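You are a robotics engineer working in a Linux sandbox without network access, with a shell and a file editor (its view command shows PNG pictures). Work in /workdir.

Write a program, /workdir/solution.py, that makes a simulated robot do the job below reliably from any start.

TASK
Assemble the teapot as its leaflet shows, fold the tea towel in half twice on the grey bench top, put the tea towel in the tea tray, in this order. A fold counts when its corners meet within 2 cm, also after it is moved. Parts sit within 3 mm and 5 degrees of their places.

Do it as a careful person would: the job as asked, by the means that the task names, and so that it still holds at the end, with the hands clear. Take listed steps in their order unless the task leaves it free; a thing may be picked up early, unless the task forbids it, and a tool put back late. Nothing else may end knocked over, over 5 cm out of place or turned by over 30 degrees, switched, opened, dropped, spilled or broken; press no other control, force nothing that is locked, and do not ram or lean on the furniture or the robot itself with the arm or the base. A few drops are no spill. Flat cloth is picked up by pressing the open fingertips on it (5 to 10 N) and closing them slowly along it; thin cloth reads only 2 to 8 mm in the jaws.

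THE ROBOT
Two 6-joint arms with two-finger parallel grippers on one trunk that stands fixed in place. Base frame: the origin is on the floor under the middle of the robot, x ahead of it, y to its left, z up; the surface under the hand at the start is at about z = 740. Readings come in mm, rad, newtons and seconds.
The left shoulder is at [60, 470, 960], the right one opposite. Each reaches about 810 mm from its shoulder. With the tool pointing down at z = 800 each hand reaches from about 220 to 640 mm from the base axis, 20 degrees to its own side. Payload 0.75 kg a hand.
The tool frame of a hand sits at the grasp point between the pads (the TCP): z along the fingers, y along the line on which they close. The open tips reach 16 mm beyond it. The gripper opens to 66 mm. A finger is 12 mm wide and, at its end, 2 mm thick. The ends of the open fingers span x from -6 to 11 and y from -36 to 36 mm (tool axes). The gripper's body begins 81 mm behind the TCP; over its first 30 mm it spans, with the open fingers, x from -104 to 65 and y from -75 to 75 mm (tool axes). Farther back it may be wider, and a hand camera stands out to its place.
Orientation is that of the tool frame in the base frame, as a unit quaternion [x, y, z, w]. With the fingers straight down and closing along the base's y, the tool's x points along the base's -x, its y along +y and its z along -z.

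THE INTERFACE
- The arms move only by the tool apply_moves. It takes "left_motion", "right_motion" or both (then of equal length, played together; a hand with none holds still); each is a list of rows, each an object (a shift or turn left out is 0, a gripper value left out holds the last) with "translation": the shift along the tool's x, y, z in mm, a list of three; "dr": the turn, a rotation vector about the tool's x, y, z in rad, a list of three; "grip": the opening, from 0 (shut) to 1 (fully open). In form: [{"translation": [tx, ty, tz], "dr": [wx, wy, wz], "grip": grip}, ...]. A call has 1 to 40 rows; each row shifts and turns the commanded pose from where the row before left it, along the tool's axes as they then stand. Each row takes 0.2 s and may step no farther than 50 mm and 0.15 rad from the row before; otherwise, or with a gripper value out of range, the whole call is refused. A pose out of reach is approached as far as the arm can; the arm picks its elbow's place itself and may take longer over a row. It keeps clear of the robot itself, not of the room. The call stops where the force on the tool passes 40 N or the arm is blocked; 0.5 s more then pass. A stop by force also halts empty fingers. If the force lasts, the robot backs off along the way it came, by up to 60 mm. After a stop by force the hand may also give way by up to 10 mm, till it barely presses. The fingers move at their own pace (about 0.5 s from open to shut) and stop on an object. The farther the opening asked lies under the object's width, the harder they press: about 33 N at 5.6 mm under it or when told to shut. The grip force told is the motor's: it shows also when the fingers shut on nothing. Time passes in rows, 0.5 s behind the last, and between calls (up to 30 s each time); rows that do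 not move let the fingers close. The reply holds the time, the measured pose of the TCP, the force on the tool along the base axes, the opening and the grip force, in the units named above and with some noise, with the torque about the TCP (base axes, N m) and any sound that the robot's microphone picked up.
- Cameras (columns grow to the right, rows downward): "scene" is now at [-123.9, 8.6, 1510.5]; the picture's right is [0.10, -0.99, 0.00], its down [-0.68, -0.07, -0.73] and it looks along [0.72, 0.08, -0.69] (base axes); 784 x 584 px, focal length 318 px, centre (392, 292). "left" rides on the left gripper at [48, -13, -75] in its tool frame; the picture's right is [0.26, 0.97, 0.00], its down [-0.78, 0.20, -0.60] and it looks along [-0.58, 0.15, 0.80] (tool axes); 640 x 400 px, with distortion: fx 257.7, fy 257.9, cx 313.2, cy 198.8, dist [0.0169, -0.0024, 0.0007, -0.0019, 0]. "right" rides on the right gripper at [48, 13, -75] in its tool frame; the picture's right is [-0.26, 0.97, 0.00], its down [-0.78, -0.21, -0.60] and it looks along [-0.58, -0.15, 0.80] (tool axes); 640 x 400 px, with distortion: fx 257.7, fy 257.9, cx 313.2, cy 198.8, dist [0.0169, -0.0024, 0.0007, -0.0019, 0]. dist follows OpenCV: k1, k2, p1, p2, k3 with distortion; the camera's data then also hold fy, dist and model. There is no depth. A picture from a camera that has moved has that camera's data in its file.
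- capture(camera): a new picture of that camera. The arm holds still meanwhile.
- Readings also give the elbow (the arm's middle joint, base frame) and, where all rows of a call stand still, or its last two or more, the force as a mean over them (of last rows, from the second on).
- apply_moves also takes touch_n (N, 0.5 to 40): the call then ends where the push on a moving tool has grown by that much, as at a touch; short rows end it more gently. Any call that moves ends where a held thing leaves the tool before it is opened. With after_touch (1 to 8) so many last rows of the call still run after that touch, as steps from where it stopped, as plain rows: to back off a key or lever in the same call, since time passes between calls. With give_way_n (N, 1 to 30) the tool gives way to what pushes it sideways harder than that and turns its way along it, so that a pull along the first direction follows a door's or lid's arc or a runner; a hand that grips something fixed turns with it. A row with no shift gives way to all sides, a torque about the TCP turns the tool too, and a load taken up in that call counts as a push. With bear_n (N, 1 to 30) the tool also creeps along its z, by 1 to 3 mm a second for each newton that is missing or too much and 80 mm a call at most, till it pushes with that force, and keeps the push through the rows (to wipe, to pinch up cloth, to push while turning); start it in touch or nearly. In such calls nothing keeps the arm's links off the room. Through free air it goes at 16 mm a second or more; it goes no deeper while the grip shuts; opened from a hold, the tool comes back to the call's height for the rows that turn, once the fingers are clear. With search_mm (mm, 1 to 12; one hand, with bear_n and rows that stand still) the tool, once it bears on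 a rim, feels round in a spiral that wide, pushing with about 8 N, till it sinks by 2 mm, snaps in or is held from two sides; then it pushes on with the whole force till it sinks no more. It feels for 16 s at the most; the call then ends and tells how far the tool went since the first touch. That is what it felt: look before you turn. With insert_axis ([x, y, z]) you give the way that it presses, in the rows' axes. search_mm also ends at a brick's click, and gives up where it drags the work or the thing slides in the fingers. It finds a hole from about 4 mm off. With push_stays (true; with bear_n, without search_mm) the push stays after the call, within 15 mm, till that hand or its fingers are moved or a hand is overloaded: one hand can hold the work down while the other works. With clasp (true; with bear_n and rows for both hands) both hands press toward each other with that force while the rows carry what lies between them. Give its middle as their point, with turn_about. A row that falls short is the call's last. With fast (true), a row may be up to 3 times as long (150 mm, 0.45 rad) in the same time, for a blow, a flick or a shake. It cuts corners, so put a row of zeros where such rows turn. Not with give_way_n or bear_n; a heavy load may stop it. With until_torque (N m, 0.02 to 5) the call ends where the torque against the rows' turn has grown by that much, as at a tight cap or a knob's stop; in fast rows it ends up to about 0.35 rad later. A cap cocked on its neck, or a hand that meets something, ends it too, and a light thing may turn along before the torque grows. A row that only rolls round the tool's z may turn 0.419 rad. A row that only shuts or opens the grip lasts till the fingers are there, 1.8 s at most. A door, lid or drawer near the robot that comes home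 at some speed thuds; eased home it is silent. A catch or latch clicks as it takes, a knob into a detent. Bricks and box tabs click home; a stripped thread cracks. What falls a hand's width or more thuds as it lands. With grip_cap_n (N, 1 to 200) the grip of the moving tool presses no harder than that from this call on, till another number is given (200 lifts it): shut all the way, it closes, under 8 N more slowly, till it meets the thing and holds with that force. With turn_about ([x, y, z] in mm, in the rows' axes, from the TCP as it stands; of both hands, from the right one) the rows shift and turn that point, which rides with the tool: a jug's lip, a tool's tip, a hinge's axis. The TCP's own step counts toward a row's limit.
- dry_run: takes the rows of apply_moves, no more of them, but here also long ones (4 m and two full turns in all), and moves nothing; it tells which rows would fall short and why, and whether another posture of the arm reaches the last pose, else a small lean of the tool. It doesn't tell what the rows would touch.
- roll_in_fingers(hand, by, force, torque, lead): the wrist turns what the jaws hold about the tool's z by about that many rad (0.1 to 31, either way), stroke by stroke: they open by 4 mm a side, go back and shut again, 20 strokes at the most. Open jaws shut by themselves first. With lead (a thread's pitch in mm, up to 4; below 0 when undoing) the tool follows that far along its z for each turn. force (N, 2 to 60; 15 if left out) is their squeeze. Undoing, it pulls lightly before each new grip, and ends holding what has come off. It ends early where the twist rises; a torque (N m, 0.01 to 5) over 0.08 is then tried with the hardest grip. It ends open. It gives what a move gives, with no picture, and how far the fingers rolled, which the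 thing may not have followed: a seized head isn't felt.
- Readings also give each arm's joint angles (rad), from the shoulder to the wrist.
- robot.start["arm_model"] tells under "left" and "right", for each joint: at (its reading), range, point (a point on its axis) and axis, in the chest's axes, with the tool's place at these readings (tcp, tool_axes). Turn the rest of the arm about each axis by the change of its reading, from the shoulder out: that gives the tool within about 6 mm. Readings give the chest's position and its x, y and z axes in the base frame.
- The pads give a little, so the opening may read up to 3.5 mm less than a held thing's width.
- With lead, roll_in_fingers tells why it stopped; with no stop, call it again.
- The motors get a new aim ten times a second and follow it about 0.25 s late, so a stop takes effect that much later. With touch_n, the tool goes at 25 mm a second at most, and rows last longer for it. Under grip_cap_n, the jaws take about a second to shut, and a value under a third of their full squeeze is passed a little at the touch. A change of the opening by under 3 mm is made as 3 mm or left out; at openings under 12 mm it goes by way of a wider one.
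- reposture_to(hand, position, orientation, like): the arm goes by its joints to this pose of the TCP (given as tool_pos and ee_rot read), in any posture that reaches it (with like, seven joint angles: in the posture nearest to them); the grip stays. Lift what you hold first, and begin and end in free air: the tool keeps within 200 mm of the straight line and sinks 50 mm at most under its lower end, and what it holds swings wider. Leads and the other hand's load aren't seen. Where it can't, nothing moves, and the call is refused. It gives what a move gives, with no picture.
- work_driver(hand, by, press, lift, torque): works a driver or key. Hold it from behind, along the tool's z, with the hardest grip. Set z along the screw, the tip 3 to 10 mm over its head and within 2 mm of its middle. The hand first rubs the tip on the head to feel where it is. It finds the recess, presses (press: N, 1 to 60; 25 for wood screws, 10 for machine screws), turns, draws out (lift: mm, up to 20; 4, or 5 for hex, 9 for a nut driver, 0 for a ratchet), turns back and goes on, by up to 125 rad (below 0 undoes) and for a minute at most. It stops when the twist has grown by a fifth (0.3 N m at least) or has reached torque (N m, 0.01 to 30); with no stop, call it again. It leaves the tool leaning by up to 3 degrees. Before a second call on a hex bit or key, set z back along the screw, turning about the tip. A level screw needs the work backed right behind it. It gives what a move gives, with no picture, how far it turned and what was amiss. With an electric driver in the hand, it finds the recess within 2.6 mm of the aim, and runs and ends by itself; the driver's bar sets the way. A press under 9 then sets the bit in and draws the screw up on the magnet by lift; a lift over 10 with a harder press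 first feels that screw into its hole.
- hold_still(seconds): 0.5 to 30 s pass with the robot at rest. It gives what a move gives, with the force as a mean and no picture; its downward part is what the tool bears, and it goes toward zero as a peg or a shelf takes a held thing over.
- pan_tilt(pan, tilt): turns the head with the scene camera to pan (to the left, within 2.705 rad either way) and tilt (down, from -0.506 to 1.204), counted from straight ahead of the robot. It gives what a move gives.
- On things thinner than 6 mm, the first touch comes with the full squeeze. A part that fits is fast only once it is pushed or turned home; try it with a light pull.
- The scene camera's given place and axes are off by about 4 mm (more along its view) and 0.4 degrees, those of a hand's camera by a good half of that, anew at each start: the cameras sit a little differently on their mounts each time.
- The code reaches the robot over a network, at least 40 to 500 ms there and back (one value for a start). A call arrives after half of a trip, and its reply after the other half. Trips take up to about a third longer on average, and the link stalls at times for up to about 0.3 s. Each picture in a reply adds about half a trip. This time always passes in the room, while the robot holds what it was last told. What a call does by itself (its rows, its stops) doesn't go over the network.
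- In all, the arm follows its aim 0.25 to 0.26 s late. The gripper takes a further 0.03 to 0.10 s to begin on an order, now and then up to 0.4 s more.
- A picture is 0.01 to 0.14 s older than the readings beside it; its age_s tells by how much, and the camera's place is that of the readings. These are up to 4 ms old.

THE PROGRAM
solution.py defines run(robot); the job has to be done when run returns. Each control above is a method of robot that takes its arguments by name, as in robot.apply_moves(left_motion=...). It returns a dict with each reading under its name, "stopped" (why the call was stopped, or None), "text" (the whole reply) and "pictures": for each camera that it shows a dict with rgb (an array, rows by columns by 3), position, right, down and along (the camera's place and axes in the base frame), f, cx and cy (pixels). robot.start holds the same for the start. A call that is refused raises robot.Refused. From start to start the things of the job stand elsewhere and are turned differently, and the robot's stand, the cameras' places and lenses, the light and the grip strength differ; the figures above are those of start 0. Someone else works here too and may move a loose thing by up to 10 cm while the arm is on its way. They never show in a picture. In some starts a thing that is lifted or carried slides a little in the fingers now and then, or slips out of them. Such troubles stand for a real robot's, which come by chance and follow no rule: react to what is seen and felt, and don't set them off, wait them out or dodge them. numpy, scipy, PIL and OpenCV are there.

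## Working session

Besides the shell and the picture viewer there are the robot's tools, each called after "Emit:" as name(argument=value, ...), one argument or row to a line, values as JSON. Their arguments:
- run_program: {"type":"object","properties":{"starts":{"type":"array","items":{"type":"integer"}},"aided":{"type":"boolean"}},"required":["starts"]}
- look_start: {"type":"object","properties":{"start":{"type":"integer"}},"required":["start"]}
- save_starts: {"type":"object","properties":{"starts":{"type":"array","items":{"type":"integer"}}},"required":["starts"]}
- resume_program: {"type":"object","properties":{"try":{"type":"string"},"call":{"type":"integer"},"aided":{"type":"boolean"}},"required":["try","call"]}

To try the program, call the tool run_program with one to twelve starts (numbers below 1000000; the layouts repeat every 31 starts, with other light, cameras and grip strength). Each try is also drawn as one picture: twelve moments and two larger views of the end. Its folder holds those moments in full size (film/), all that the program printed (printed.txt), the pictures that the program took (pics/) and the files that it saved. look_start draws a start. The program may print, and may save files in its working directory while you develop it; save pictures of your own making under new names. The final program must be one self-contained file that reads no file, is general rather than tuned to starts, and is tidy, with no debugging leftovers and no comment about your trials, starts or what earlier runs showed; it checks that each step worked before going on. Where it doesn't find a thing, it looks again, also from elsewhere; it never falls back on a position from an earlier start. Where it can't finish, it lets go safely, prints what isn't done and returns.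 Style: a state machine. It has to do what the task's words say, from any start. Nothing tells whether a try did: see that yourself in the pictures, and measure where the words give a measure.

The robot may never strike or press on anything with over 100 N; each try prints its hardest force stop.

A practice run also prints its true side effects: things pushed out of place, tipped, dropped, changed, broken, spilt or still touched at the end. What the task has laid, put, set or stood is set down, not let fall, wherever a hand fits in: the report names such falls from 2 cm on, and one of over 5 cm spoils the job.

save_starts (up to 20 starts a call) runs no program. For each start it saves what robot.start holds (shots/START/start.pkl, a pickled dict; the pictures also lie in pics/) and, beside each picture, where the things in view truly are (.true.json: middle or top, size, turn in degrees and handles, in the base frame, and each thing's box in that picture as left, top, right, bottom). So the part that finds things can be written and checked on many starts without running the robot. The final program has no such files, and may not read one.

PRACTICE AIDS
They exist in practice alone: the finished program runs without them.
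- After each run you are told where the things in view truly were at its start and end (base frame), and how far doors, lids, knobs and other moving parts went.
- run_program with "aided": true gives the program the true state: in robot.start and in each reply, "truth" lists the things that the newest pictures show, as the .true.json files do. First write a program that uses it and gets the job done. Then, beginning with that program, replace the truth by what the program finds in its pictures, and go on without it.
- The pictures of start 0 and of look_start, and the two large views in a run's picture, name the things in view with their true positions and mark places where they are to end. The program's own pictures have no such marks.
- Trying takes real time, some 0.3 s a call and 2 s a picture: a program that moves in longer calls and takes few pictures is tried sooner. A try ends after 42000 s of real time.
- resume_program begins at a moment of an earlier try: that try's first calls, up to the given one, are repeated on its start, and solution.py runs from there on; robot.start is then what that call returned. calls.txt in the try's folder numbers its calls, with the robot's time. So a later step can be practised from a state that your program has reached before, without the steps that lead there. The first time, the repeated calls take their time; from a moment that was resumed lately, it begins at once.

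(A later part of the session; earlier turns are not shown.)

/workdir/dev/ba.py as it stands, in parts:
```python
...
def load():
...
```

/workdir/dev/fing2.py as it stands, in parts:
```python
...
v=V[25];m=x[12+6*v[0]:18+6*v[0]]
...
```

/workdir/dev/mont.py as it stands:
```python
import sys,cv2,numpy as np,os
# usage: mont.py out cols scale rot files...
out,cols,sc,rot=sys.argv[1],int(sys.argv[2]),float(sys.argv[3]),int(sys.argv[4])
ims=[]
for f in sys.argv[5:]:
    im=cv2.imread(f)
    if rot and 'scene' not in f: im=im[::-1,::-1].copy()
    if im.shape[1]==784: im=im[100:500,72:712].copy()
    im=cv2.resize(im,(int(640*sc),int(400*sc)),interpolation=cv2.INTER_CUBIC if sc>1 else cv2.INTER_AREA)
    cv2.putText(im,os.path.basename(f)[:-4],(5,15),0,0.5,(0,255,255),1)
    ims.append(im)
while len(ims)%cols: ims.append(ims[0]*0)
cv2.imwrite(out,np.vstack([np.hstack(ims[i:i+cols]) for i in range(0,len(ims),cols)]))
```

View /tmp/m.png

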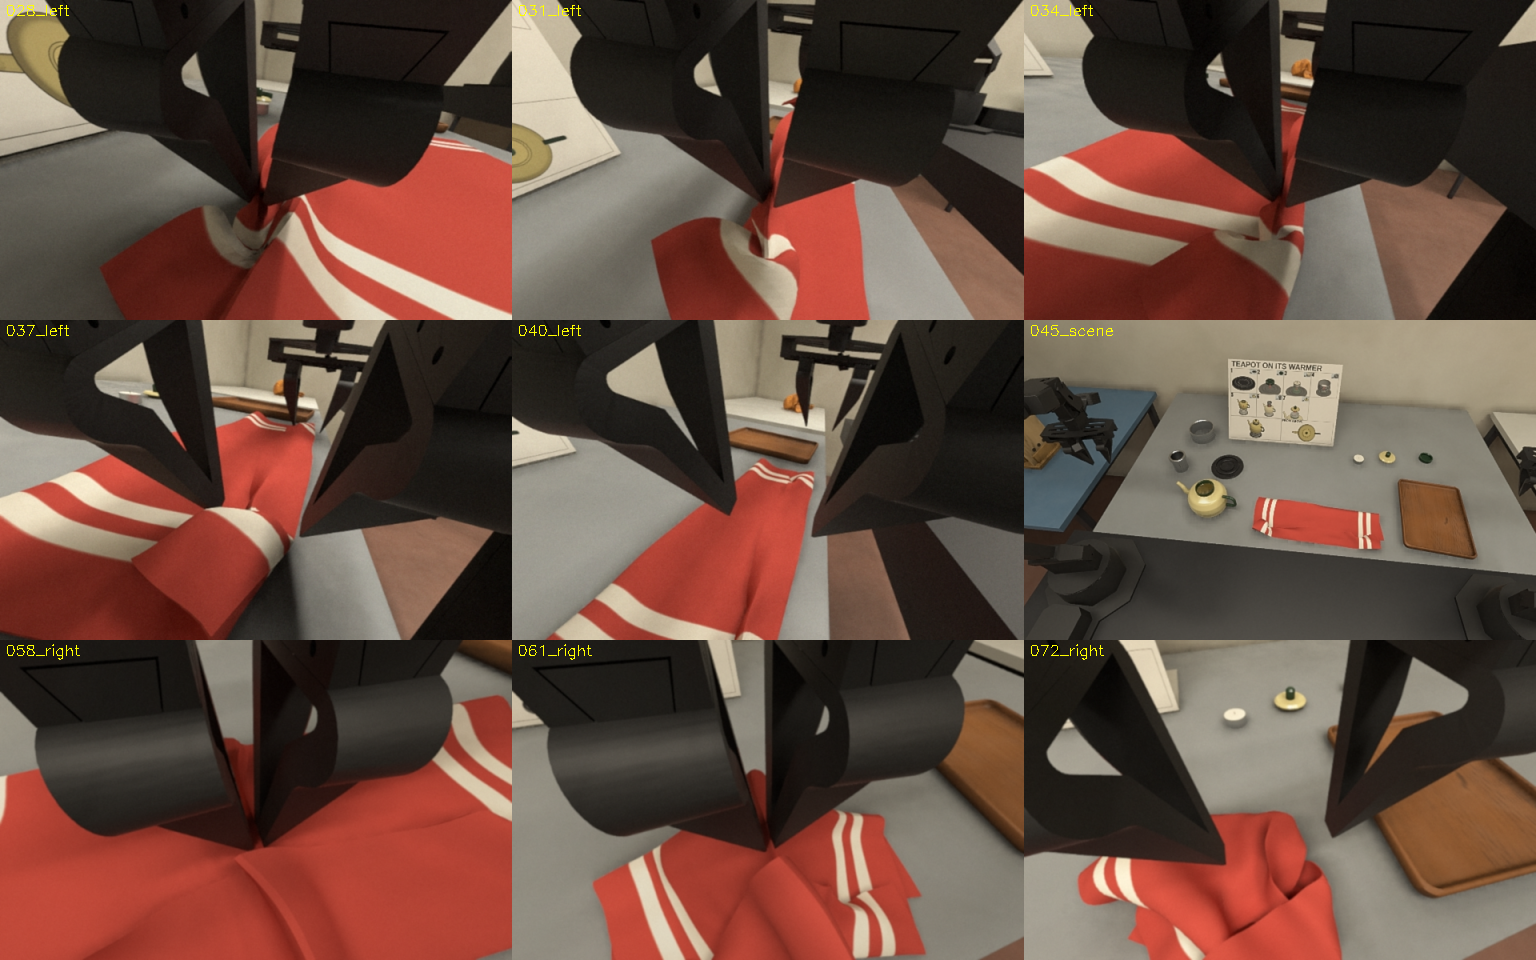

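```bash
cd /workdir && cat dev/ba.py dev/fing2.py dev/cam.py; nproc; python3 -c "import mujoco" ; python3 -c "
import pickle
d=pickle.load(open('shots/0/start.pkl','rb'))
print(d.keys());print({k:(v if k!='rgb' else v.shape) for k,v in d['pictures']['left'].items()});print({k:(v if k!='rgb' else v.shape) for k,v in d['pictures']['scene'].items()})
for i in range(40):
  d=pickle.load(open(f'shots/{i}/start.pkl','rb'));p=d['pictures'];print(i,round(p['scene']['f']),p['scene'].get('dist') is not None,round(p['left']['f']),round(p['right']['f']),p['left'].get('dist')[:1],end=' | ')
"
```

```text
import sys;sys.path.insert(0,'dev')
from cam import *
from scipy.optimize import least_squares
from scipy.sparse import lil_matrix
np.set_printoptions(precision=2,suppress=True,linewidth=200)
PROF={
'base':[(0,0),(60,0),(60,6),(44,6),(44,11.5),(42.5,13),(41,13),(41,6),(28,6),(28,10),(26.5,10),(25,8.5),(25,6),(0,6)],
'dish':[(0,0),(24,0),(24,13),(21.5,13),(20,11.5),(20,3),(0,3)],
'tealight':[(0,0),(19,0),(19,16),(0,16)],
'ring':[(45,0),(49,0),(49,45),(46.5,45),(45,43.5)],
'strainer':[(0,0),(24,0),(24,55),(29,55),(29,67),(22.5,67),(21,65.5),(21,3),(0,3)],
'lid':[(0,0),(20,0),(20,7),(30,7),(30,9),(24,13),(8,15),(8,29),(5.5,32),(0,32)],
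'teapot':[(0,0),(43,0),(43,6),(50,8),(57,22),(61,40),(59,56),(52,68),(40,77),(29,82),(29,92),(26.5,92),(25,90.5),(25,82),(50,50),(40,10),(0,10)],
}
PROF={k:np.array(v,float) for k,v in PROF.items()}
import os
if os.path.exists('dev/prof.pkl'): PROF=pickle.load(open('dev/prof.pkl','rb'))
CREASE={'tealight':[2],'teapot':[9],'lid':[6],'dish':[2],'ring':[2],'strainer':[4],'base':[6,9]}
def solid(P):
    m=np.zeros((420,280),'u1');cv2.fillPoly(m,[np.round((P+[0,2])*4).astype('i4')],1)
    m[:,0]=m[:,2];m[:,1]=m[:,2]
    return cv2.erode(m,np.ones((3,3)))>0
def hidden(S,X,eye):
    d=eye-X;d/=np.linalg.norm(d,axis=1)[:,None]
    t0=np.maximum((-(X-[0,0,30])*d).sum(1)-80,1.2)
    Q=X[:,None]+d[:,None]*(t0[:,None]+np.arange(0,160,1.))[...,None]
    r=np.minimum(np.hypot(Q[...,0],Q[...,1])*4+.5,279).astype(int);z=np.clip((Q[...,2]+2)*4+.5,0,419).astype(int)
    return S[z,r].any(1)
def outline(name,P,eye,step):
    D=np.hypot(*eye[:2]);a0=np.arctan2(eye[1],eye[0]);n=len(P);out=[]
    E=np.roll(P,-1,0)-P;N=np.column_stack([E[:,1],-E[:,0]])
    for i,(r,z) in enumerate(P):
        if r<1: continue
        ph=np.linspace(-np.pi,np.pi,int(2*np.pi*r/step)+4,endpoint=False)
        f=[N[j,0]*(D*np.cos(ph)-r)+N[j,1]*(eye[2]-z)>0 for j in(i-1,i)]
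        convex=E[i-1,0]*E[i,1]-E[i-1,1]*E[i,0]>0
        k=(f[0]!=f[1])&convex
        if i in CREASE.get(name,[]): k|=f[0]&f[1]
        out+=[(i,0,a0+p,0) for p in ph[k]]
        if abs(N[i,0])>1e-3 and P[(i+1)%n,0]>1:
            m=int(np.hypot(*E[i])/step+.5)
            for t in (np.arange(m)+.5)/max(m,1):
                rr,zz=P[i]+t*E[i];c=(rr-N[i,1]/N[i,0]*(eye[2]-zz))/D
                if abs(c)<.95 and N[i,0]>0: out+=[(i,t,a0+s*np.arccos(c),1) for s in(1,-1)]
    return np.array(out)
def xyz(P,o):
    i=o[:,0].astype(int);E=np.roll(P,-1,0)-P;q=P[i]+E[i]*o[:,1:2];c,s=np.cos(o[:,2]),np.sin(o[:,2])
    X=np.column_stack([q[:,0]*c,q[:,0]*s,q[:,1]])
    T=np.where(o[:,3:]>0,np.column_stack([E[i,0]*c,E[i,0]*s,E[i,1]]),np.column_stack([-s,c,0*c]))
    return X,T/np.linalg.norm(T,axis=1)[:,None]
def edge(g,uv,nr,reach):
    s=np.arange(-reach-1,reach+1.01,.5);tg=nr[:,::-1]*[1,-1];v=0
    for k in(-1,0,1):
        P=((uv+tg*k)[:,None]+nr[:,None]*s[None,:,None]).astype('f4')
        v=v+cv2.remap(g,P[...,0],P[...,1],cv2.INTER_CUBIC,borderMode=cv2.BORDER_REPLICATE)/3
    d=np.linalg.norm(v[:,2:]-v[:,:-2],axis=2);a,b,c=d[:,:-2],d[:,1:-1],d[:,2:];s=s[2:-2]
    w=np.sqrt(b)*((b>=a)&(b>c))*np.exp(-.5*(s/reach*1.5)**2);k=w.argmax(1);i=np.arange(len(k))
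    a,b,c=a[i,k],b[i,k],c[i,k]
    return s[k]+.5*np.clip(.5*(a-c)/(a-2*b+c-1e-9),-1,1),b*(w[i,k]>0)
MOUNT={'left':([47.72,-12.53,-76.33],[-0.5437,-0.4186,1.2640]),'right':([48.93,12.48,-74.88],[-0.4482,-0.5821,1.7588])}
MM=np.array([[-0.47,-0.38,-0.59,-0.24,-0.04,-0.04],[0.67,0.29,-1.49,0.04,0.04,0.25],[-0.48,1.63,-0.95,-0.43,-0.13,-0.12],[0.45,-0.62,-1.23,0.04,-0.06,0.36],[-1.38,3.3,4.48,-0.21,0.22,-0.03],[0.68,0.98,-1.44,0.,0.22,0.19],[0.56,-0.47,-0.29,-0.34,-0.03,-0.21],[-2.2,-4.03,-0.18,0.22,-0.32,-0.01]])+[0,0,1.5,0,0,0]
def load():
    V=[]
    for k,s in enumerate((0,1,2,9)):
        d=pickle.load(open(f'runs/005_start{s}/log.pkl','rb'))['log']
        for i,e in enumerate(d):
            n=e['side'];j=n=='right'
            if i in(0,7):
                m=(e['pic']['rgb'].mean(2)<75).astype('u1');_,lab=cv2.connectedComponents(m)
                m=np.isin(lab,[lab[390,170 if j else 30],lab[380,560 if j else 480]])&(lab>0)
                m=cv2.morphologyEx(m.astype('u1'),cv2.MORPH_CLOSE,np.ones((71,71)))
                e['fm']=cv2.dilate(m,np.ones((13,13)))
            if i<14: continue
            c=Cam(e['pic']);c.s=s;c.i=i;c.side=n;c.read=e['read'];c.cmd=e['cmd'];c.fm=d[7*j]['fm']
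            c.g=cv2.GaussianBlur(60*np.log(c.rgb.astype('f4')+25),(0,0),.7)
            c.things={t['name'].split()[-1]:np.array([*t['centre'][:2],740.]) for t in e['truth'] if t['name'].split()[-1] in PROF}
            t,r=MOUNT[n];Rm=Rot.from_rotvec(r).as_matrix()
            c.tR=c.R@Rm.T;c.tp=c.p-c.tR@t;m=MM[2*k+j]
            c.mp=t+m[:3];c.mR=Rot.from_rotvec(m[3:]/57.3).as_matrix()@Rm
            c.x=np.zeros(6);V.append(c)
    return V
def setp(c,x):
    R=Rot.from_rotvec(x[3:]/57.3).as_matrix()@c.tR;c.p=c.tp+x[:3]+R@c.mp;c.R=R@c.mR
def points(c,name,pos,SOL):
    eye=c.p-pos[name];dist=np.linalg.norm(eye)
    if dist>650: return
    o=outline(name,PROF[name],eye,dist/258*5);X,T=xyz(PROF[name],o);W=X+pos[name]
    u=c.proj(W);t=c.proj(W+T*.1)-u;n=t[:,::-1]*[1,-1];n/=np.linalg.norm(n,axis=1)[:,None]+1e-12
    ok=(u[:,0]>5)&(u[:,0]<634)&(u[:,1]>5)&(u[:,1]<394)&((W-c.p)@c.R[:,2]>20)
    ok[ok]=c.fm[u[ok,1].astype(int),u[ok,0].astype(int)]==0
    for k in pos:
        if ok.any() and np.linalg.norm(pos[k]-c.p)<dist+1: ok[ok]=~hidden(SOL[k],W[ok]-pos[k],c.p-pos[k])
    if ok.sum()>=15: return o[ok],u[ok],n[ok]
def coarse(c,u,n,rad):
    gx=cv2.Sobel(c.g,-1,1,0)/8;gy=cv2.Sobel(c.g,-1,0,1)/8
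    S=np.mgrid[-rad:rad+1,-rad:rad+1].reshape(2,-1).T
    P=np.round(u[None]+S[:,None]).astype(int);x=np.clip(P[...,0],0,639);y=np.clip(P[...,1],0,399)
    a=np.linalg.norm(gx[y,x]*n[:,:1]+gy[y,x]*n[:,1:],axis=2);b=np.linalg.norm(gx[y,x]*n[:,1:]-gy[y,x]*n[:,:1],axis=2)
    return S[(np.clip((a-b)/(a+3),0,1)*(c.fm[y,x]==0)).mean(1).argmax()]
if __name__=='__main__':
    V=load();SOL={k:solid(p) for k,p in PROF.items()}
    OFF={}
    key=lambda c,n:(c.s,n,*c.things[n][:2])
    for c in V:
        for n in c.things: OFF[key(c,n)]=np.zeros(2)
    pos=lambda c:{n:p+[*OFF[key(c,n)],0] for n,p in c.things.items()}
    PR=np.array([5,5,5,2.5,2.5,2.5])
    prev={}
    for c in V:
        c.x=prev.get((c.s,c.side),np.zeros(6))
        for rad in (22,8):
            setp(c,c.x);ob=[]
            for n in c.things:
                r=points(c,n,pos(c),SOL)
                if r is not None:
                    u=r[1]+coarse(c,r[1],r[2],rad);o,b=edge(c.g,u,r[2],4)
                    ob.append((xyz(PROF[n],r[0])[0]+c.things[n],u+r[2]*o[:,None],r[2]*np.clip(b/6,0,1)[:,None]*(.3 if n=='teapot' else 1)))
            def f(x):
                setp(c,x);return np.concatenate([((c.proj(W)-u)*n).sum(1) for W,u,n in ob]+[x/PR*3])
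            c.x=least_squares(f,c.x,loss='cauchy',f_scale=2).x
        if len(ob)>2: prev[c.s,c.side]=c.x*.8
    names=list(PROF);P0={k:v.copy() for k,v in PROF.items()}
    keys=list(OFF);oi={k:6*len(V)+2*i for i,k in enumerate(keys)};pi={};N=6*len(V)+2*len(keys)
    for n in names: pi[n]=N;N+=PROF[n].size
    for it,reach in enumerate([4,4,4,3,3,3,3,2,2,2,2,2]):
        SOL={k:solid(p) for k,p in PROF.items()}
        H=np.zeros((N,N));g=np.zeros(N);allr=[]
        for vi,c in enumerate(V):
            setp(c,c.x);ps=pos(c);c.n={};c.H=np.diag(1/PR**2)
            for n in c.things:
                setp(c,c.x);r=points(c,n,ps,SOL)
                if r is None: continue
                o,u,nr=r;d,b=edge(c.g,u,nr,reach);W=xyz(PROF[n],o)[0]+ps[n]
                JW=np.stack([((c.proj(W+e*.01)-u)*nr).sum(1)/.01 for e in np.eye(3)],1)
                Jc=np.hstack([-JW,-np.cross(W-c.tp-c.x[:3],JW)/57.3])
                Jp=np.zeros((len(o),len(PROF[n]),2));i=o[:,0].astype(int);jr=np.column_stack([JW[:,0]*np.cos(o[:,2])+JW[:,1]*np.sin(o[:,2]),JW[:,2]]);k=np.arange(len(o))
                Jp[k,i]+=jr*(1-o[:,1:2]);Jp[k,(i+1)%len(PROF[n])]+=jr*o[:,1:2]
                J=np.hstack([Jc,JW[:,:2],Jp.reshape(len(o),-1)]);ix=np.r_[6*vi:6*vi+6,oi[key(c,n)]:oi[key(c,n)]+2,pi[n]:pi[n]+PROF[n].size]
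                w=np.clip(b/6,0,1)/(1+(d/(reach/4))**2)
                H[np.ix_(ix,ix)]+=J.T@(J*w[:,None]);g[ix]+=J.T@(w*d);allr.append(d[b>3]);c.n[n]=(len(d),np.mean((abs(d)<.8)&(b>1.5)));c.H+=Jc.T@(Jc*w[:,None])
            ix=np.r_[6*vi:6*vi+6];H[ix,ix]+=1/PR**2;g[ix]-=c.x/PR**2
        for k in keys:
            w=1/(5 if k[1]=='teapot' else .1)**2;ix=np.r_[oi[k]:oi[k]+2];H[ix,ix]+=w;g[ix]-=OFF[k]*w
        for n in names:
            P=P0[n];w=np.full(P.shape,1/1.5**2);w[P[:,1]==P[:,1].max(),1]=1e5;w[P[:,1]==0,1]=1e5;w[P[:,0]==0,0]=1e5;w[P[:,0]==P[:,0].max(),0]=1e2
            ix=np.r_[pi[n]:pi[n]+P.size];H[ix,ix]+=w.ravel()+1;g[ix]-=(w*(PROF[n]-P)).ravel()
            for a in range(len(P)):
                b=(a+1)%len(P)
                for q in(0,1):
                    if P[a,q]==P[b,q]:
                        ix=[pi[n]+2*a+q,pi[n]+2*b+q];H[np.ix_(ix,ix)]+=1e5*np.array([[1,-1],[-1,1]]);g[ix]-=1e5*(PROF[n][a,q]-PROF[n][b,q])*np.array([1,-1])
        dx=np.linalg.solve(H,g)
        for vi,c in enumerate(V): c.x=c.x+dx[6*vi:6*vi+6]
        for k in keys: OFF[k]+=dx[oi[k]:oi[k]+2]
        for n in names: PROF[n]+=dx[pi[n]:pi[n]+PROF[n].size].reshape(-1,2)
        print(reach,np.median(abs(np.concatenate(allr))))
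    for n in names: print(n,PROF[n].round(1).tolist())
    print({k[:2]:v for k,v in OFF.items() if abs(v).max()>.5})
    out=[]
    for c in V:
        setp(c,c.x);im=cv2.resize(c.rgb[...,::-1],None,fx=2,fy=2)
        for n in c.things:
            r=points(c,n,pos(c),SOL)
            if r is not None:
                for u in r[1]: cv2.circle(im,(int(u[0]*2+1),int(u[1]*2+1)),1,(255,0,255),-1)
        cv2.imwrite(f'/tmp/ba_{c.s}_{c.i}.png',im)
        out.append(dict(s=c.s,i=c.i,side=c.side,x=c.x,H=c.H,n=c.n,read=c.read,cmd=c.cmd,tp=c.tp,tR=c.tR))
    pickle.dump(out,open('dev/ba.pkl','wb'))
import sys;sys.path.insert(0,'dev')
from cam import *
from scipy.optimize import least_squares
np.set_printoptions(precision=2,suppress=True,linewidth=200)
MOUNT={'left':([47.72,-12.53,-76.33],[-0.5437,-0.4186,1.2640]),'right':([48.93,12.48,-74.88],[-0.4482,-0.5821,1.7588])}
def edge(g,uv,nr,reach):
    s=np.arange(-reach,reach+.01,.25)
    P=(uv[:,None]+nr[:,None]*s[None,:,None]).astype('f4')
    v=cv2.remap(g,P[...,0],P[...,1],cv2.INTER_CUBIC,borderMode=cv2.BORDER_REPLICATE)
    d=np.abs(v[:,4:]-v[:,:-4]);k=d[:,1:-1].argmax(1)+1;i=np.arange(len(k))
    a,b,c=d[i,k-1],d[i,k],d[i,k+1]
    return s[k+2]+.25*np.clip(.5*(a-c)/(a-2*b+c-1e-9),-1,1),b
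V=[]
for s in (0,1,2,9):
    d=pickle.load(open(f'runs/005_start{s}/log.pkl','rb'))['log']
    for j,i0 in enumerate((0,7)):
        for i in (0,1,2,3,6):
            e=d[i0+i];c=Cam(e['pic']);V.append((len(V)//5,e['side'],c,e['read'][e['side']+'_gripper_width'],cv2.GaussianBlur(c.rgb.mean(2).astype('f4'),(0,0),.8)))
def pr(v,m,P):
    t,r=MOUNT[v[1]];R=Rot.from_rotvec(m[3:]/57.3).as_matrix()@Rot.from_rotvec(r).as_matrix()
    return v[2].projc((P-np.array(t)-m[:3])@R)
def pts(X,w,sg): return np.column_stack([X[:,0],sg*(w/2+X[:,1]),X[:,2]])
# initial triangulation from clicked corners (start 2 right)
v0,v2=V[25],V[27]
def tri(obs):
    return least_squares(lambda X:np.concatenate([pr(v,np.zeros(6),pts(X[None],v[3],sg))[0]-u for v,sg,u in obs]),[0,0,0.]).x
A=tri([(v0,1,(396,126)),(v2,1,(351,137)),(v0,-1,(228,168)),(v2,-1,(267,158))])
B=tri([(v0,1,(397,150)),(v2,1,(355,161)),(v0,-1,(237,187)),(v2,-1,(274,178))])
print(A,B)
def online(v,sg,uv,z):  # plane normals
    t,r=MOUNT[v[1]];q=v[2].rayc(uv)@Rot.from_rotvec(r).as_matrix().T;n=np.cross(q[0],q[1]);n/=np.linalg.norm(n)
    return [n[0],n[1]*sg],n@t-n[2]*z-n[1]*sg*v[3]/2
def line(obs,z):
    a,b=zip(*[online(v,sg,uv,z) for v,sg,uv in obs]);return np.append(np.linalg.lstsq(np.array(a),np.array(b),rcond=None)[0],z)
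C=line([(v0,1,[(397,150),(516,375)]),(v0,-1,[(237,187),(194,399)]),(v2,1,[(356,165),(446,399)]),(v2,-1,[(274,178),(250,399)])],-45)
ob=[(v0,1,[(404,125),(572,140)]),(v0,-1,[(227,168),(47,266)]),(v2,1,[(353,137),(464,158)]),(v2,-1,[(266,158),(108,254)])]
D=line(ob,-20);E=line(ob,12);print(C,D,E)
x=np.concatenate([A,B,C[:2],D[:2],E[:2],np.zeros(48)])
def segs(x):
    A,B=np.array([8.5,x[1],x[2]]),x[3:6];C=np.append(x[6:8],-45);D=np.append(x[8:10],-20);E=np.append(x[10:12],12)
    o=[]
    for a,b,t in((A,B,np.linspace(.2,.8,8)),(B,C,np.linspace(.05,1,16)),(E,D,np.linspace(0,1,16))):
        o.append((a+(b-a)*t[:,None],np.tile((b-a)*.01,(len(t),1))))
    return np.vstack([a for a,b in o]),np.vstack([b for a,b in o])
for reach in(22,6,5,3,2,2):
    X,T=segs(x);obs=[]
    for v in V:
        m=x[12+6*v[0]:18+6*v[0]]
        for sg in(1,-1):
            u=pr(v,m,pts(X,v[3],sg));t=pr(v,m,pts(X+T,v[3],sg))-u;n=t[:,::-1]*[1,-1];n/=np.linalg.norm(n,axis=1)[:,None]
            o,b=edge(v[4],u,n,reach);ok=(b>20)&(u[:,0]>3)&(u[:,0]<636)&(u[:,1]<396)&((np.arange(len(u))>=8)|(reach<20))
            obs.append((v,sg,u+n*o[:,None],n*ok[:,None]))
    def res(x):
        X,_=segs(x)
        r=[((pr(v,x[12+6*v[0]:18+6*v[0]],pts(X,v[3],sg))-u)*n).sum(1) for v,sg,u,n in obs]
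        return np.concatenate(r+[(x[12:].reshape(-1,6)/[2,2,2,.25,.25,.25]).ravel()*.3,x[:1],(x[1:6]-[0,14,-1,0,13])*.3])
    r=least_squares(res,x,loss='soft_l1',f_scale=.3*reach/2,max_nfev=15);x=r.x
    print(reach,np.median(abs(r.fun)),np.percentile(abs(r.fun),95))
print(x[:12]);print(x[12:].reshape(-1,6))

v=V[25];m=x[12+6*v[0]:18+6*v[0]]
ims=[]
for v in (V[25],V[27]):
  for sg in (1,-1):
    X,_=segs(x);u=pr(v,m,pts(X,v[3],sg));c=u[4].astype(int)
    im=v[2].rgb[c[1]-25:c[1]+25,c[0]-25:c[0]+25,::-1];im=cv2.resize((255*(im/255.)**.45).astype('u1'),None,fx=8,fy=8,interpolation=cv2.INTER_CUBIC)
    for q in u: cv2.circle(im,tuple(((q-c+25.5)*8).astype(int).tolist()),2,(0,0,255),-1)
    for q in pr(v,m,pts(np.array([[8.5,x[1],x[2]],x[3:6]]),v[3],sg)): cv2.circle(im,tuple(((q-c+25.5)*8).astype(int).tolist()),3,(0,255,0),-1)
    ims.append(im)
cv2.imwrite('pics/a.png',np.hstack(ims))
# outline for the mask
m=x[42:48]
def tri2(obs): return least_squares(lambda X:np.concatenate([pr(v,m,pts(X[None],v[3],sg))[0]-u for v,sg,u in obs]),[10,10,-20.]).x
print('knuckle',tri2([(V[25],1,(618,146)),(V[27],1,(514,169)),(V[25],-1,(40,269)),(V[27],-1,(102,256))]))

X,T=segs(x);M=[]
for st in range(40):
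    d=pickle.load(open(f'shots/{st}/start.pkl','rb'))
    for n in('left','right'):
        c=Cam(d['pictures'][n]);v=(0,n,c,66.,cv2.GaussianBlur(c.rgb.mean(2).astype('f4'),(0,0),.8));m=np.zeros(6)
        for reach in (22,10,4,2):
            obs=[]
            for sg in(1,-1):
                u=pr(v,m,pts(X,v[3],sg));t=pr(v,m,pts(X+T,v[3],sg))-u;nn=t[:,::-1]*[1,-1];nn/=np.linalg.norm(nn,axis=1)[:,None]
                o,b=edge(v[4],u,nn,reach);ok=(b>10)&(u[:,0]>3)&(u[:,0]<636)&(u[:,1]<396)
                obs.append((sg,u+nn*o[:,None],nn*ok[:,None]))
            r=least_squares(lambda m:np.concatenate([((pr(v,m,pts(X,v[3],sg))-u)*n).sum(1) for sg,u,n in obs]+[m/[2,2,2,.25,.25,.25]*.3]),m,loss='soft_l1',f_scale=.15*reach);m=r.x
        M.append([*m,np.median(abs(r.fun))])
M=np.array(M);print(np.median(M,0),M.mean(0),M.std(0),abs(M).max(0));print(M[::2].mean(0),M[1::2].mean(0))
import numpy as np, cv2, pickle
from scipy.spatial.transform import Rotation as Rot
class Cam:
    def __init__(s,p):
        s.rgb=p['rgb'];s.p=np.array(p['position'],float)
        M=np.column_stack([p['right'],p['down'],p['along']]);u,_,v=np.linalg.svd(M);s.R=u@v
        s.f=np.array([p['f'],p.get('fy',p['f'])]);s.c=np.array([p['cx'],p['cy']]);s.d=np.array(p.get('dist',np.zeros(5)),float)
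    def projc(s,Q):
        z=np.maximum(Q[...,2],1e-3);x=Q[...,0]/z;y=Q[...,1]/z
        r2=np.minimum(x*x+y*y,4);k1,k2,p1,p2,k3=s.d
        g=1+k1*r2+k2*r2*r2
        return np.stack([x*g+2*p1*x*y+p2*(r2+2*x*x),y*g+p1*(r2+2*y*y)+2*p2*x*y],-1)*s.f+s.c
    def proj(s,P): return s.projc((np.asarray(P)-s.p)@s.R)
    def rayc(s,uv):
        K=np.array([[s.f[0],0,s.c[0]],[0,s.f[1],s.c[1]],[0,0,1]])
        q=cv2.undistortPoints(np.asarray(uv,float).reshape(-1,1,2),K,s.d).reshape(-1,2)
        return np.column_stack([q,np.ones(len(q))])
    def onz(s,uv,z):
        r=s.rayc(uv)@s.R.T
        return s.p+r*((z-s.p[2])/r[:,2:])
def circ(c,r,z,n=60):
    a=np.linspace(0,2*np.pi,n,endpoint=False)
    return np.column_stack([c[0]+r*np.cos(a),c[1]+r*np.sin(a),np.full(n,z)])
2
dict_keys(['stopped', 'text', 't', 'left_tool_pos', 'left_ee_rot', 'left_ft_force', 'left_moment', 'left_gripper_width', 'left_grip_force', 'left_joint angles', 'left_elbow', 'right_tool_pos', 'right_ee_rot', 'right_ft_force', 'right_moment', 'right_gripper_width', 'right_grip_force', 'right_joint angles', 'right_elbow', 'chest position', 'chest axes', 'head pan, tilt', 'pictures', 'arm_model'])
{'position': array([ 330.2,  315.8, 1114.3]), 'right': array([-0.2543,  0.9671,  0.0092]), 'down': array([0.7844, 0.2008, 0.587 ]), 'along': array([ 0.5658,  0.1564, -0.8095]), 'f': 257.7, 'cx': 313.2, 'cy': 198.8, 'fy': 257.9, 'dist': array([ 0.0169, -0.0024,  0.0007, -0.0019,  0.    ]), 'model': 'radial', 'age_s': 0.035, 'rgb': (400, 640, 3)}
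{'position': array([-123.9,    8.6, 1510.5]), 'right': array([ 0.1036, -0.9946,  0.    ]), 'down': array([-0.6835, -0.0712, -0.7265]), 'along': array([ 0.7226,  0.0753, -0.6872]), 'f': 317.9, 'cx': 392.0, 'cy': 292.0, 'age_s': 0.032, 'rgb': (584, 784, 3)}
0 318 False 258 258 [0.0169] | 1 356 False 258 258 [0.0169] | 2 319 False 258 258 [0.0169] | 3 305 False 258 258 [0.0169] | 4 318 False 258 258 [0.0169] | 5 310 False 258 258 [0.0169] | 6 406 False 258 258 [0.0169] | 7 317 False 258 258 [0.0169] | 8 339 False 258 258 [0.0169] | 9 341 False 258 258 [0.0169] | 10 320 False 258 258 [0.0169] | 11 341 False 258 258 [0.0169] | 12 330 False 258 258 [0.0169] | 13 372 False 258 258 [0.0169] | 14 344 False 258 258 [0.0169] | 15 361 False 258 258 [0.0169] | 16 302 False 258 258 [0.0169] | 17 349 False 258 258 [0.0169] | 18 401 False 258 258 [0.0169] | 19 334 False 258 258 [0.0169] | 20 329 False 258 258 [0.0169] | 21 312 False 258 258 [0.0169] | 22 362 False 258 258 [0.0169] | 23 385 False 258 258 [0.0169] | 24 308 False 258 258 [0.0169] | 25 334 False 258 258 [0.0169] | 26 394 False 258 258 [0.0169] | 27 340 False 258 258 [0.0169] | 28 362 False 258 258 [0.0169] | 29 293 False 258 258 [0.0169] | 30 332 False 258 258 [0.0169] | 31 364 False 258 258 [0.0169] | 32 364 False 258 258 [0.0169] | 33 314 False 258 258 [0.0169] | 34 324 False 258 258 [0.0169] | 35 296 False 258 258 [0.0169] | 36 367 False 258 258 [0.0169] | 37 292 False 258 258 [0.0169] | 38 394 False 258 258 [0.0169] | 39 304 False 258 258 [0.0169] | 
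```

```bash
cd /workdir && ls runs/005_start1/pics/*.png | wc -l; P=runs/005_start1/pics; L=($(ls $P/*left.png)); R=($(ls $P/*right.png)); python3 dev/mont.py /tmp/m.png 3 0.8 0 ${L[1]} ${L[3]} ${R[1]} ${L[9]} ${L[14]} ${L[20]} ${R[5]} ${R[9]} ${R[14]}; cat dev/errfit.py; python3 - <<'E'
import pickle,numpy as np
d=pickle.load(open('runs/005_start1/log.pkl','rb'))
print(d.keys());e=d['log'][20];print(e.keys(),len(d['log']))
print([(i,e['side'][0],np.round(e['read'][e['side']+'_tool_pos']).astype(int).tolist()) for i,e in enumerate(d['log'])][14:])
E
```

```text
73
import pickle,numpy as np
from scipy.spatial.transform import Rotation as Rot
np.set_printoptions(precision=1,suppress=True,linewidth=200)
V=pickle.load(open('dev/ba.pkl','rb'))
def jac(m,q):
    R=np.eye(3);t=np.zeros(3);A=[];P=[]
    for j in(0,1,3,4,5,6):
        a=np.array(m['axis'][j]);p=np.array(m['point'][j]);A.append(R@a);P.append(R@p+t)
        r=Rot.from_rotvec(a*(q[j]-m['at'][j])).as_matrix();t=t+R@(p-r@p);R=R@r
    tcp=R@m['tcp']+t
    return np.vstack([np.cross(A,tcp-np.array(P)).T/57.3,np.array(A).T]),tcp+[0,0,960],R@np.array(m['tool_axes']).T
for s in(0,1,2,9):
    M=pickle.load(open(f'shots/{s}/start.pkl','rb'))['arm_model']
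    for side in('left','right'):
        W=[v for v in V if v['s']==s and v['side']==side and v['n'] and min(b for a,b in v['n'].values())>.62]
        Js=[jac(M[side],v['read'][side+'_joint angles'])[0] for v in W]
        w=np.ones(len(W))
        for it in range(8):
            H=sum(k*J.T@v['H']@J for k,J,v in zip(w,Js,W))+np.eye(6)*.2;g=sum(k*J.T@v['H']@v['x'] for k,J,v in zip(w,Js,W));d=np.linalg.solve(H,g)
            chi=np.array([(v['x']-J@d)@v['H']@(v['x']-J@d)/sum(a for a,b in v['n'].values()) for J,v in zip(Js,W)]);w=1/(1+chi/.5)
        fk=np.array([jac(M[side],v['read'][side+'_joint angles'])[1]-v['tp'] for v in W])
        print(s,side,len(W),'offsets',np.round(d,2).tolist(),'px rms',np.sqrt(np.median(chi)).round(2),'fk',abs(fk).max(0))
        if s in(0,) or side=='right':
            for v,J,c in zip(W,Js,chi): print('  ',v['i'],v['x'],v['x']-J@d,np.sqrt(c).round(1),np.sqrt(np.diag(np.linalg.inv(v['H']))).max().round(1))
dict_keys(['log', 'scene', 'start'])
dict_keys(['tag', 'side', 'pic', 'read', 'truth', 'cmd']) 69
[(14, 'l', [439, 483, 946]), (15, 'l', [442, 483, 900]), (16, 'l', [442, 483, 850]), (17, 'l', [443, 483, 800]), (18, 'l', [436, 482, 838]), (19, 'l', [436, 483, 887]), (20, 'l', [438, 483, 937]), (21, 'l', [438, 482, 939]), (22, 'l', [438, 482, 939]), (23, 'l', [438, 482, 939]), (24, 'l', [438, 482, 939]), (25, 'l', [438, 483, 939]), (26, 'l', [438, 483, 939]), (27, 'l', [438, 483, 939]), (28, 'l', [438, 483, 939]), (29, 'l', [438, 483, 939]), (30, 'l', [491, 484, 940]), (31, 'l', [441, 482, 941]), (32, 'l', [389, 481, 937]), (33, 'l', [341, 480, 919]), (34, 'l', [385, 481, 938]), (35, 'l', [388, 439, 934]), (36, 'l', [384, 523, 933]), (37, 'l', [409, 481, 864]), (38, 'l', [422, 482, 804]), (39, 'l', [419, 482, 793]), (40, 'l', [417, 482, 793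]), (41, 'l', [557, 432, 936]), (42, 'l', [569, 431, 850]), (43, 'l', [544, 432, 843]), (44, 'l', [510, 435, 843]), (45, 'l', [488, 437, 840]), (46, 'l', [502, 482, 926]), (47, 'l', [570, 484, 867]), (48, 'l', [558, 483, 860]), (49, 'l', [536, 482, 848]), (50, 'l', [538, 481, 852]), (51, 'l', [332, 444, 867]), (52, 'l', [418, 430, 845]), (53, 'l', [368, 441, 857]), (54, 'l', [440, 394, 921]), (55, 'l', [481, 387, 918]), (56, 'l', [553, 369, 898]), (57, 'l', [534, 380, 874]), (58, 'r', [561, -363, 893]), (59, 'r', [628, -349, 827]), (60, 'r', [616, -352, 813]), (61, 'r', [593, -359, 811]), (62, 'r', [595, -350, 922]), (63, 'r', [666, -332, 874]), (64, 'r', [648, -336, 869]), (65, 'r', [495, -261, 895]), (66, 'r', [568, -228, 857]), (67, 'r', [568, -231, 850]), (68, 'r', [567, -230, 848])]
```

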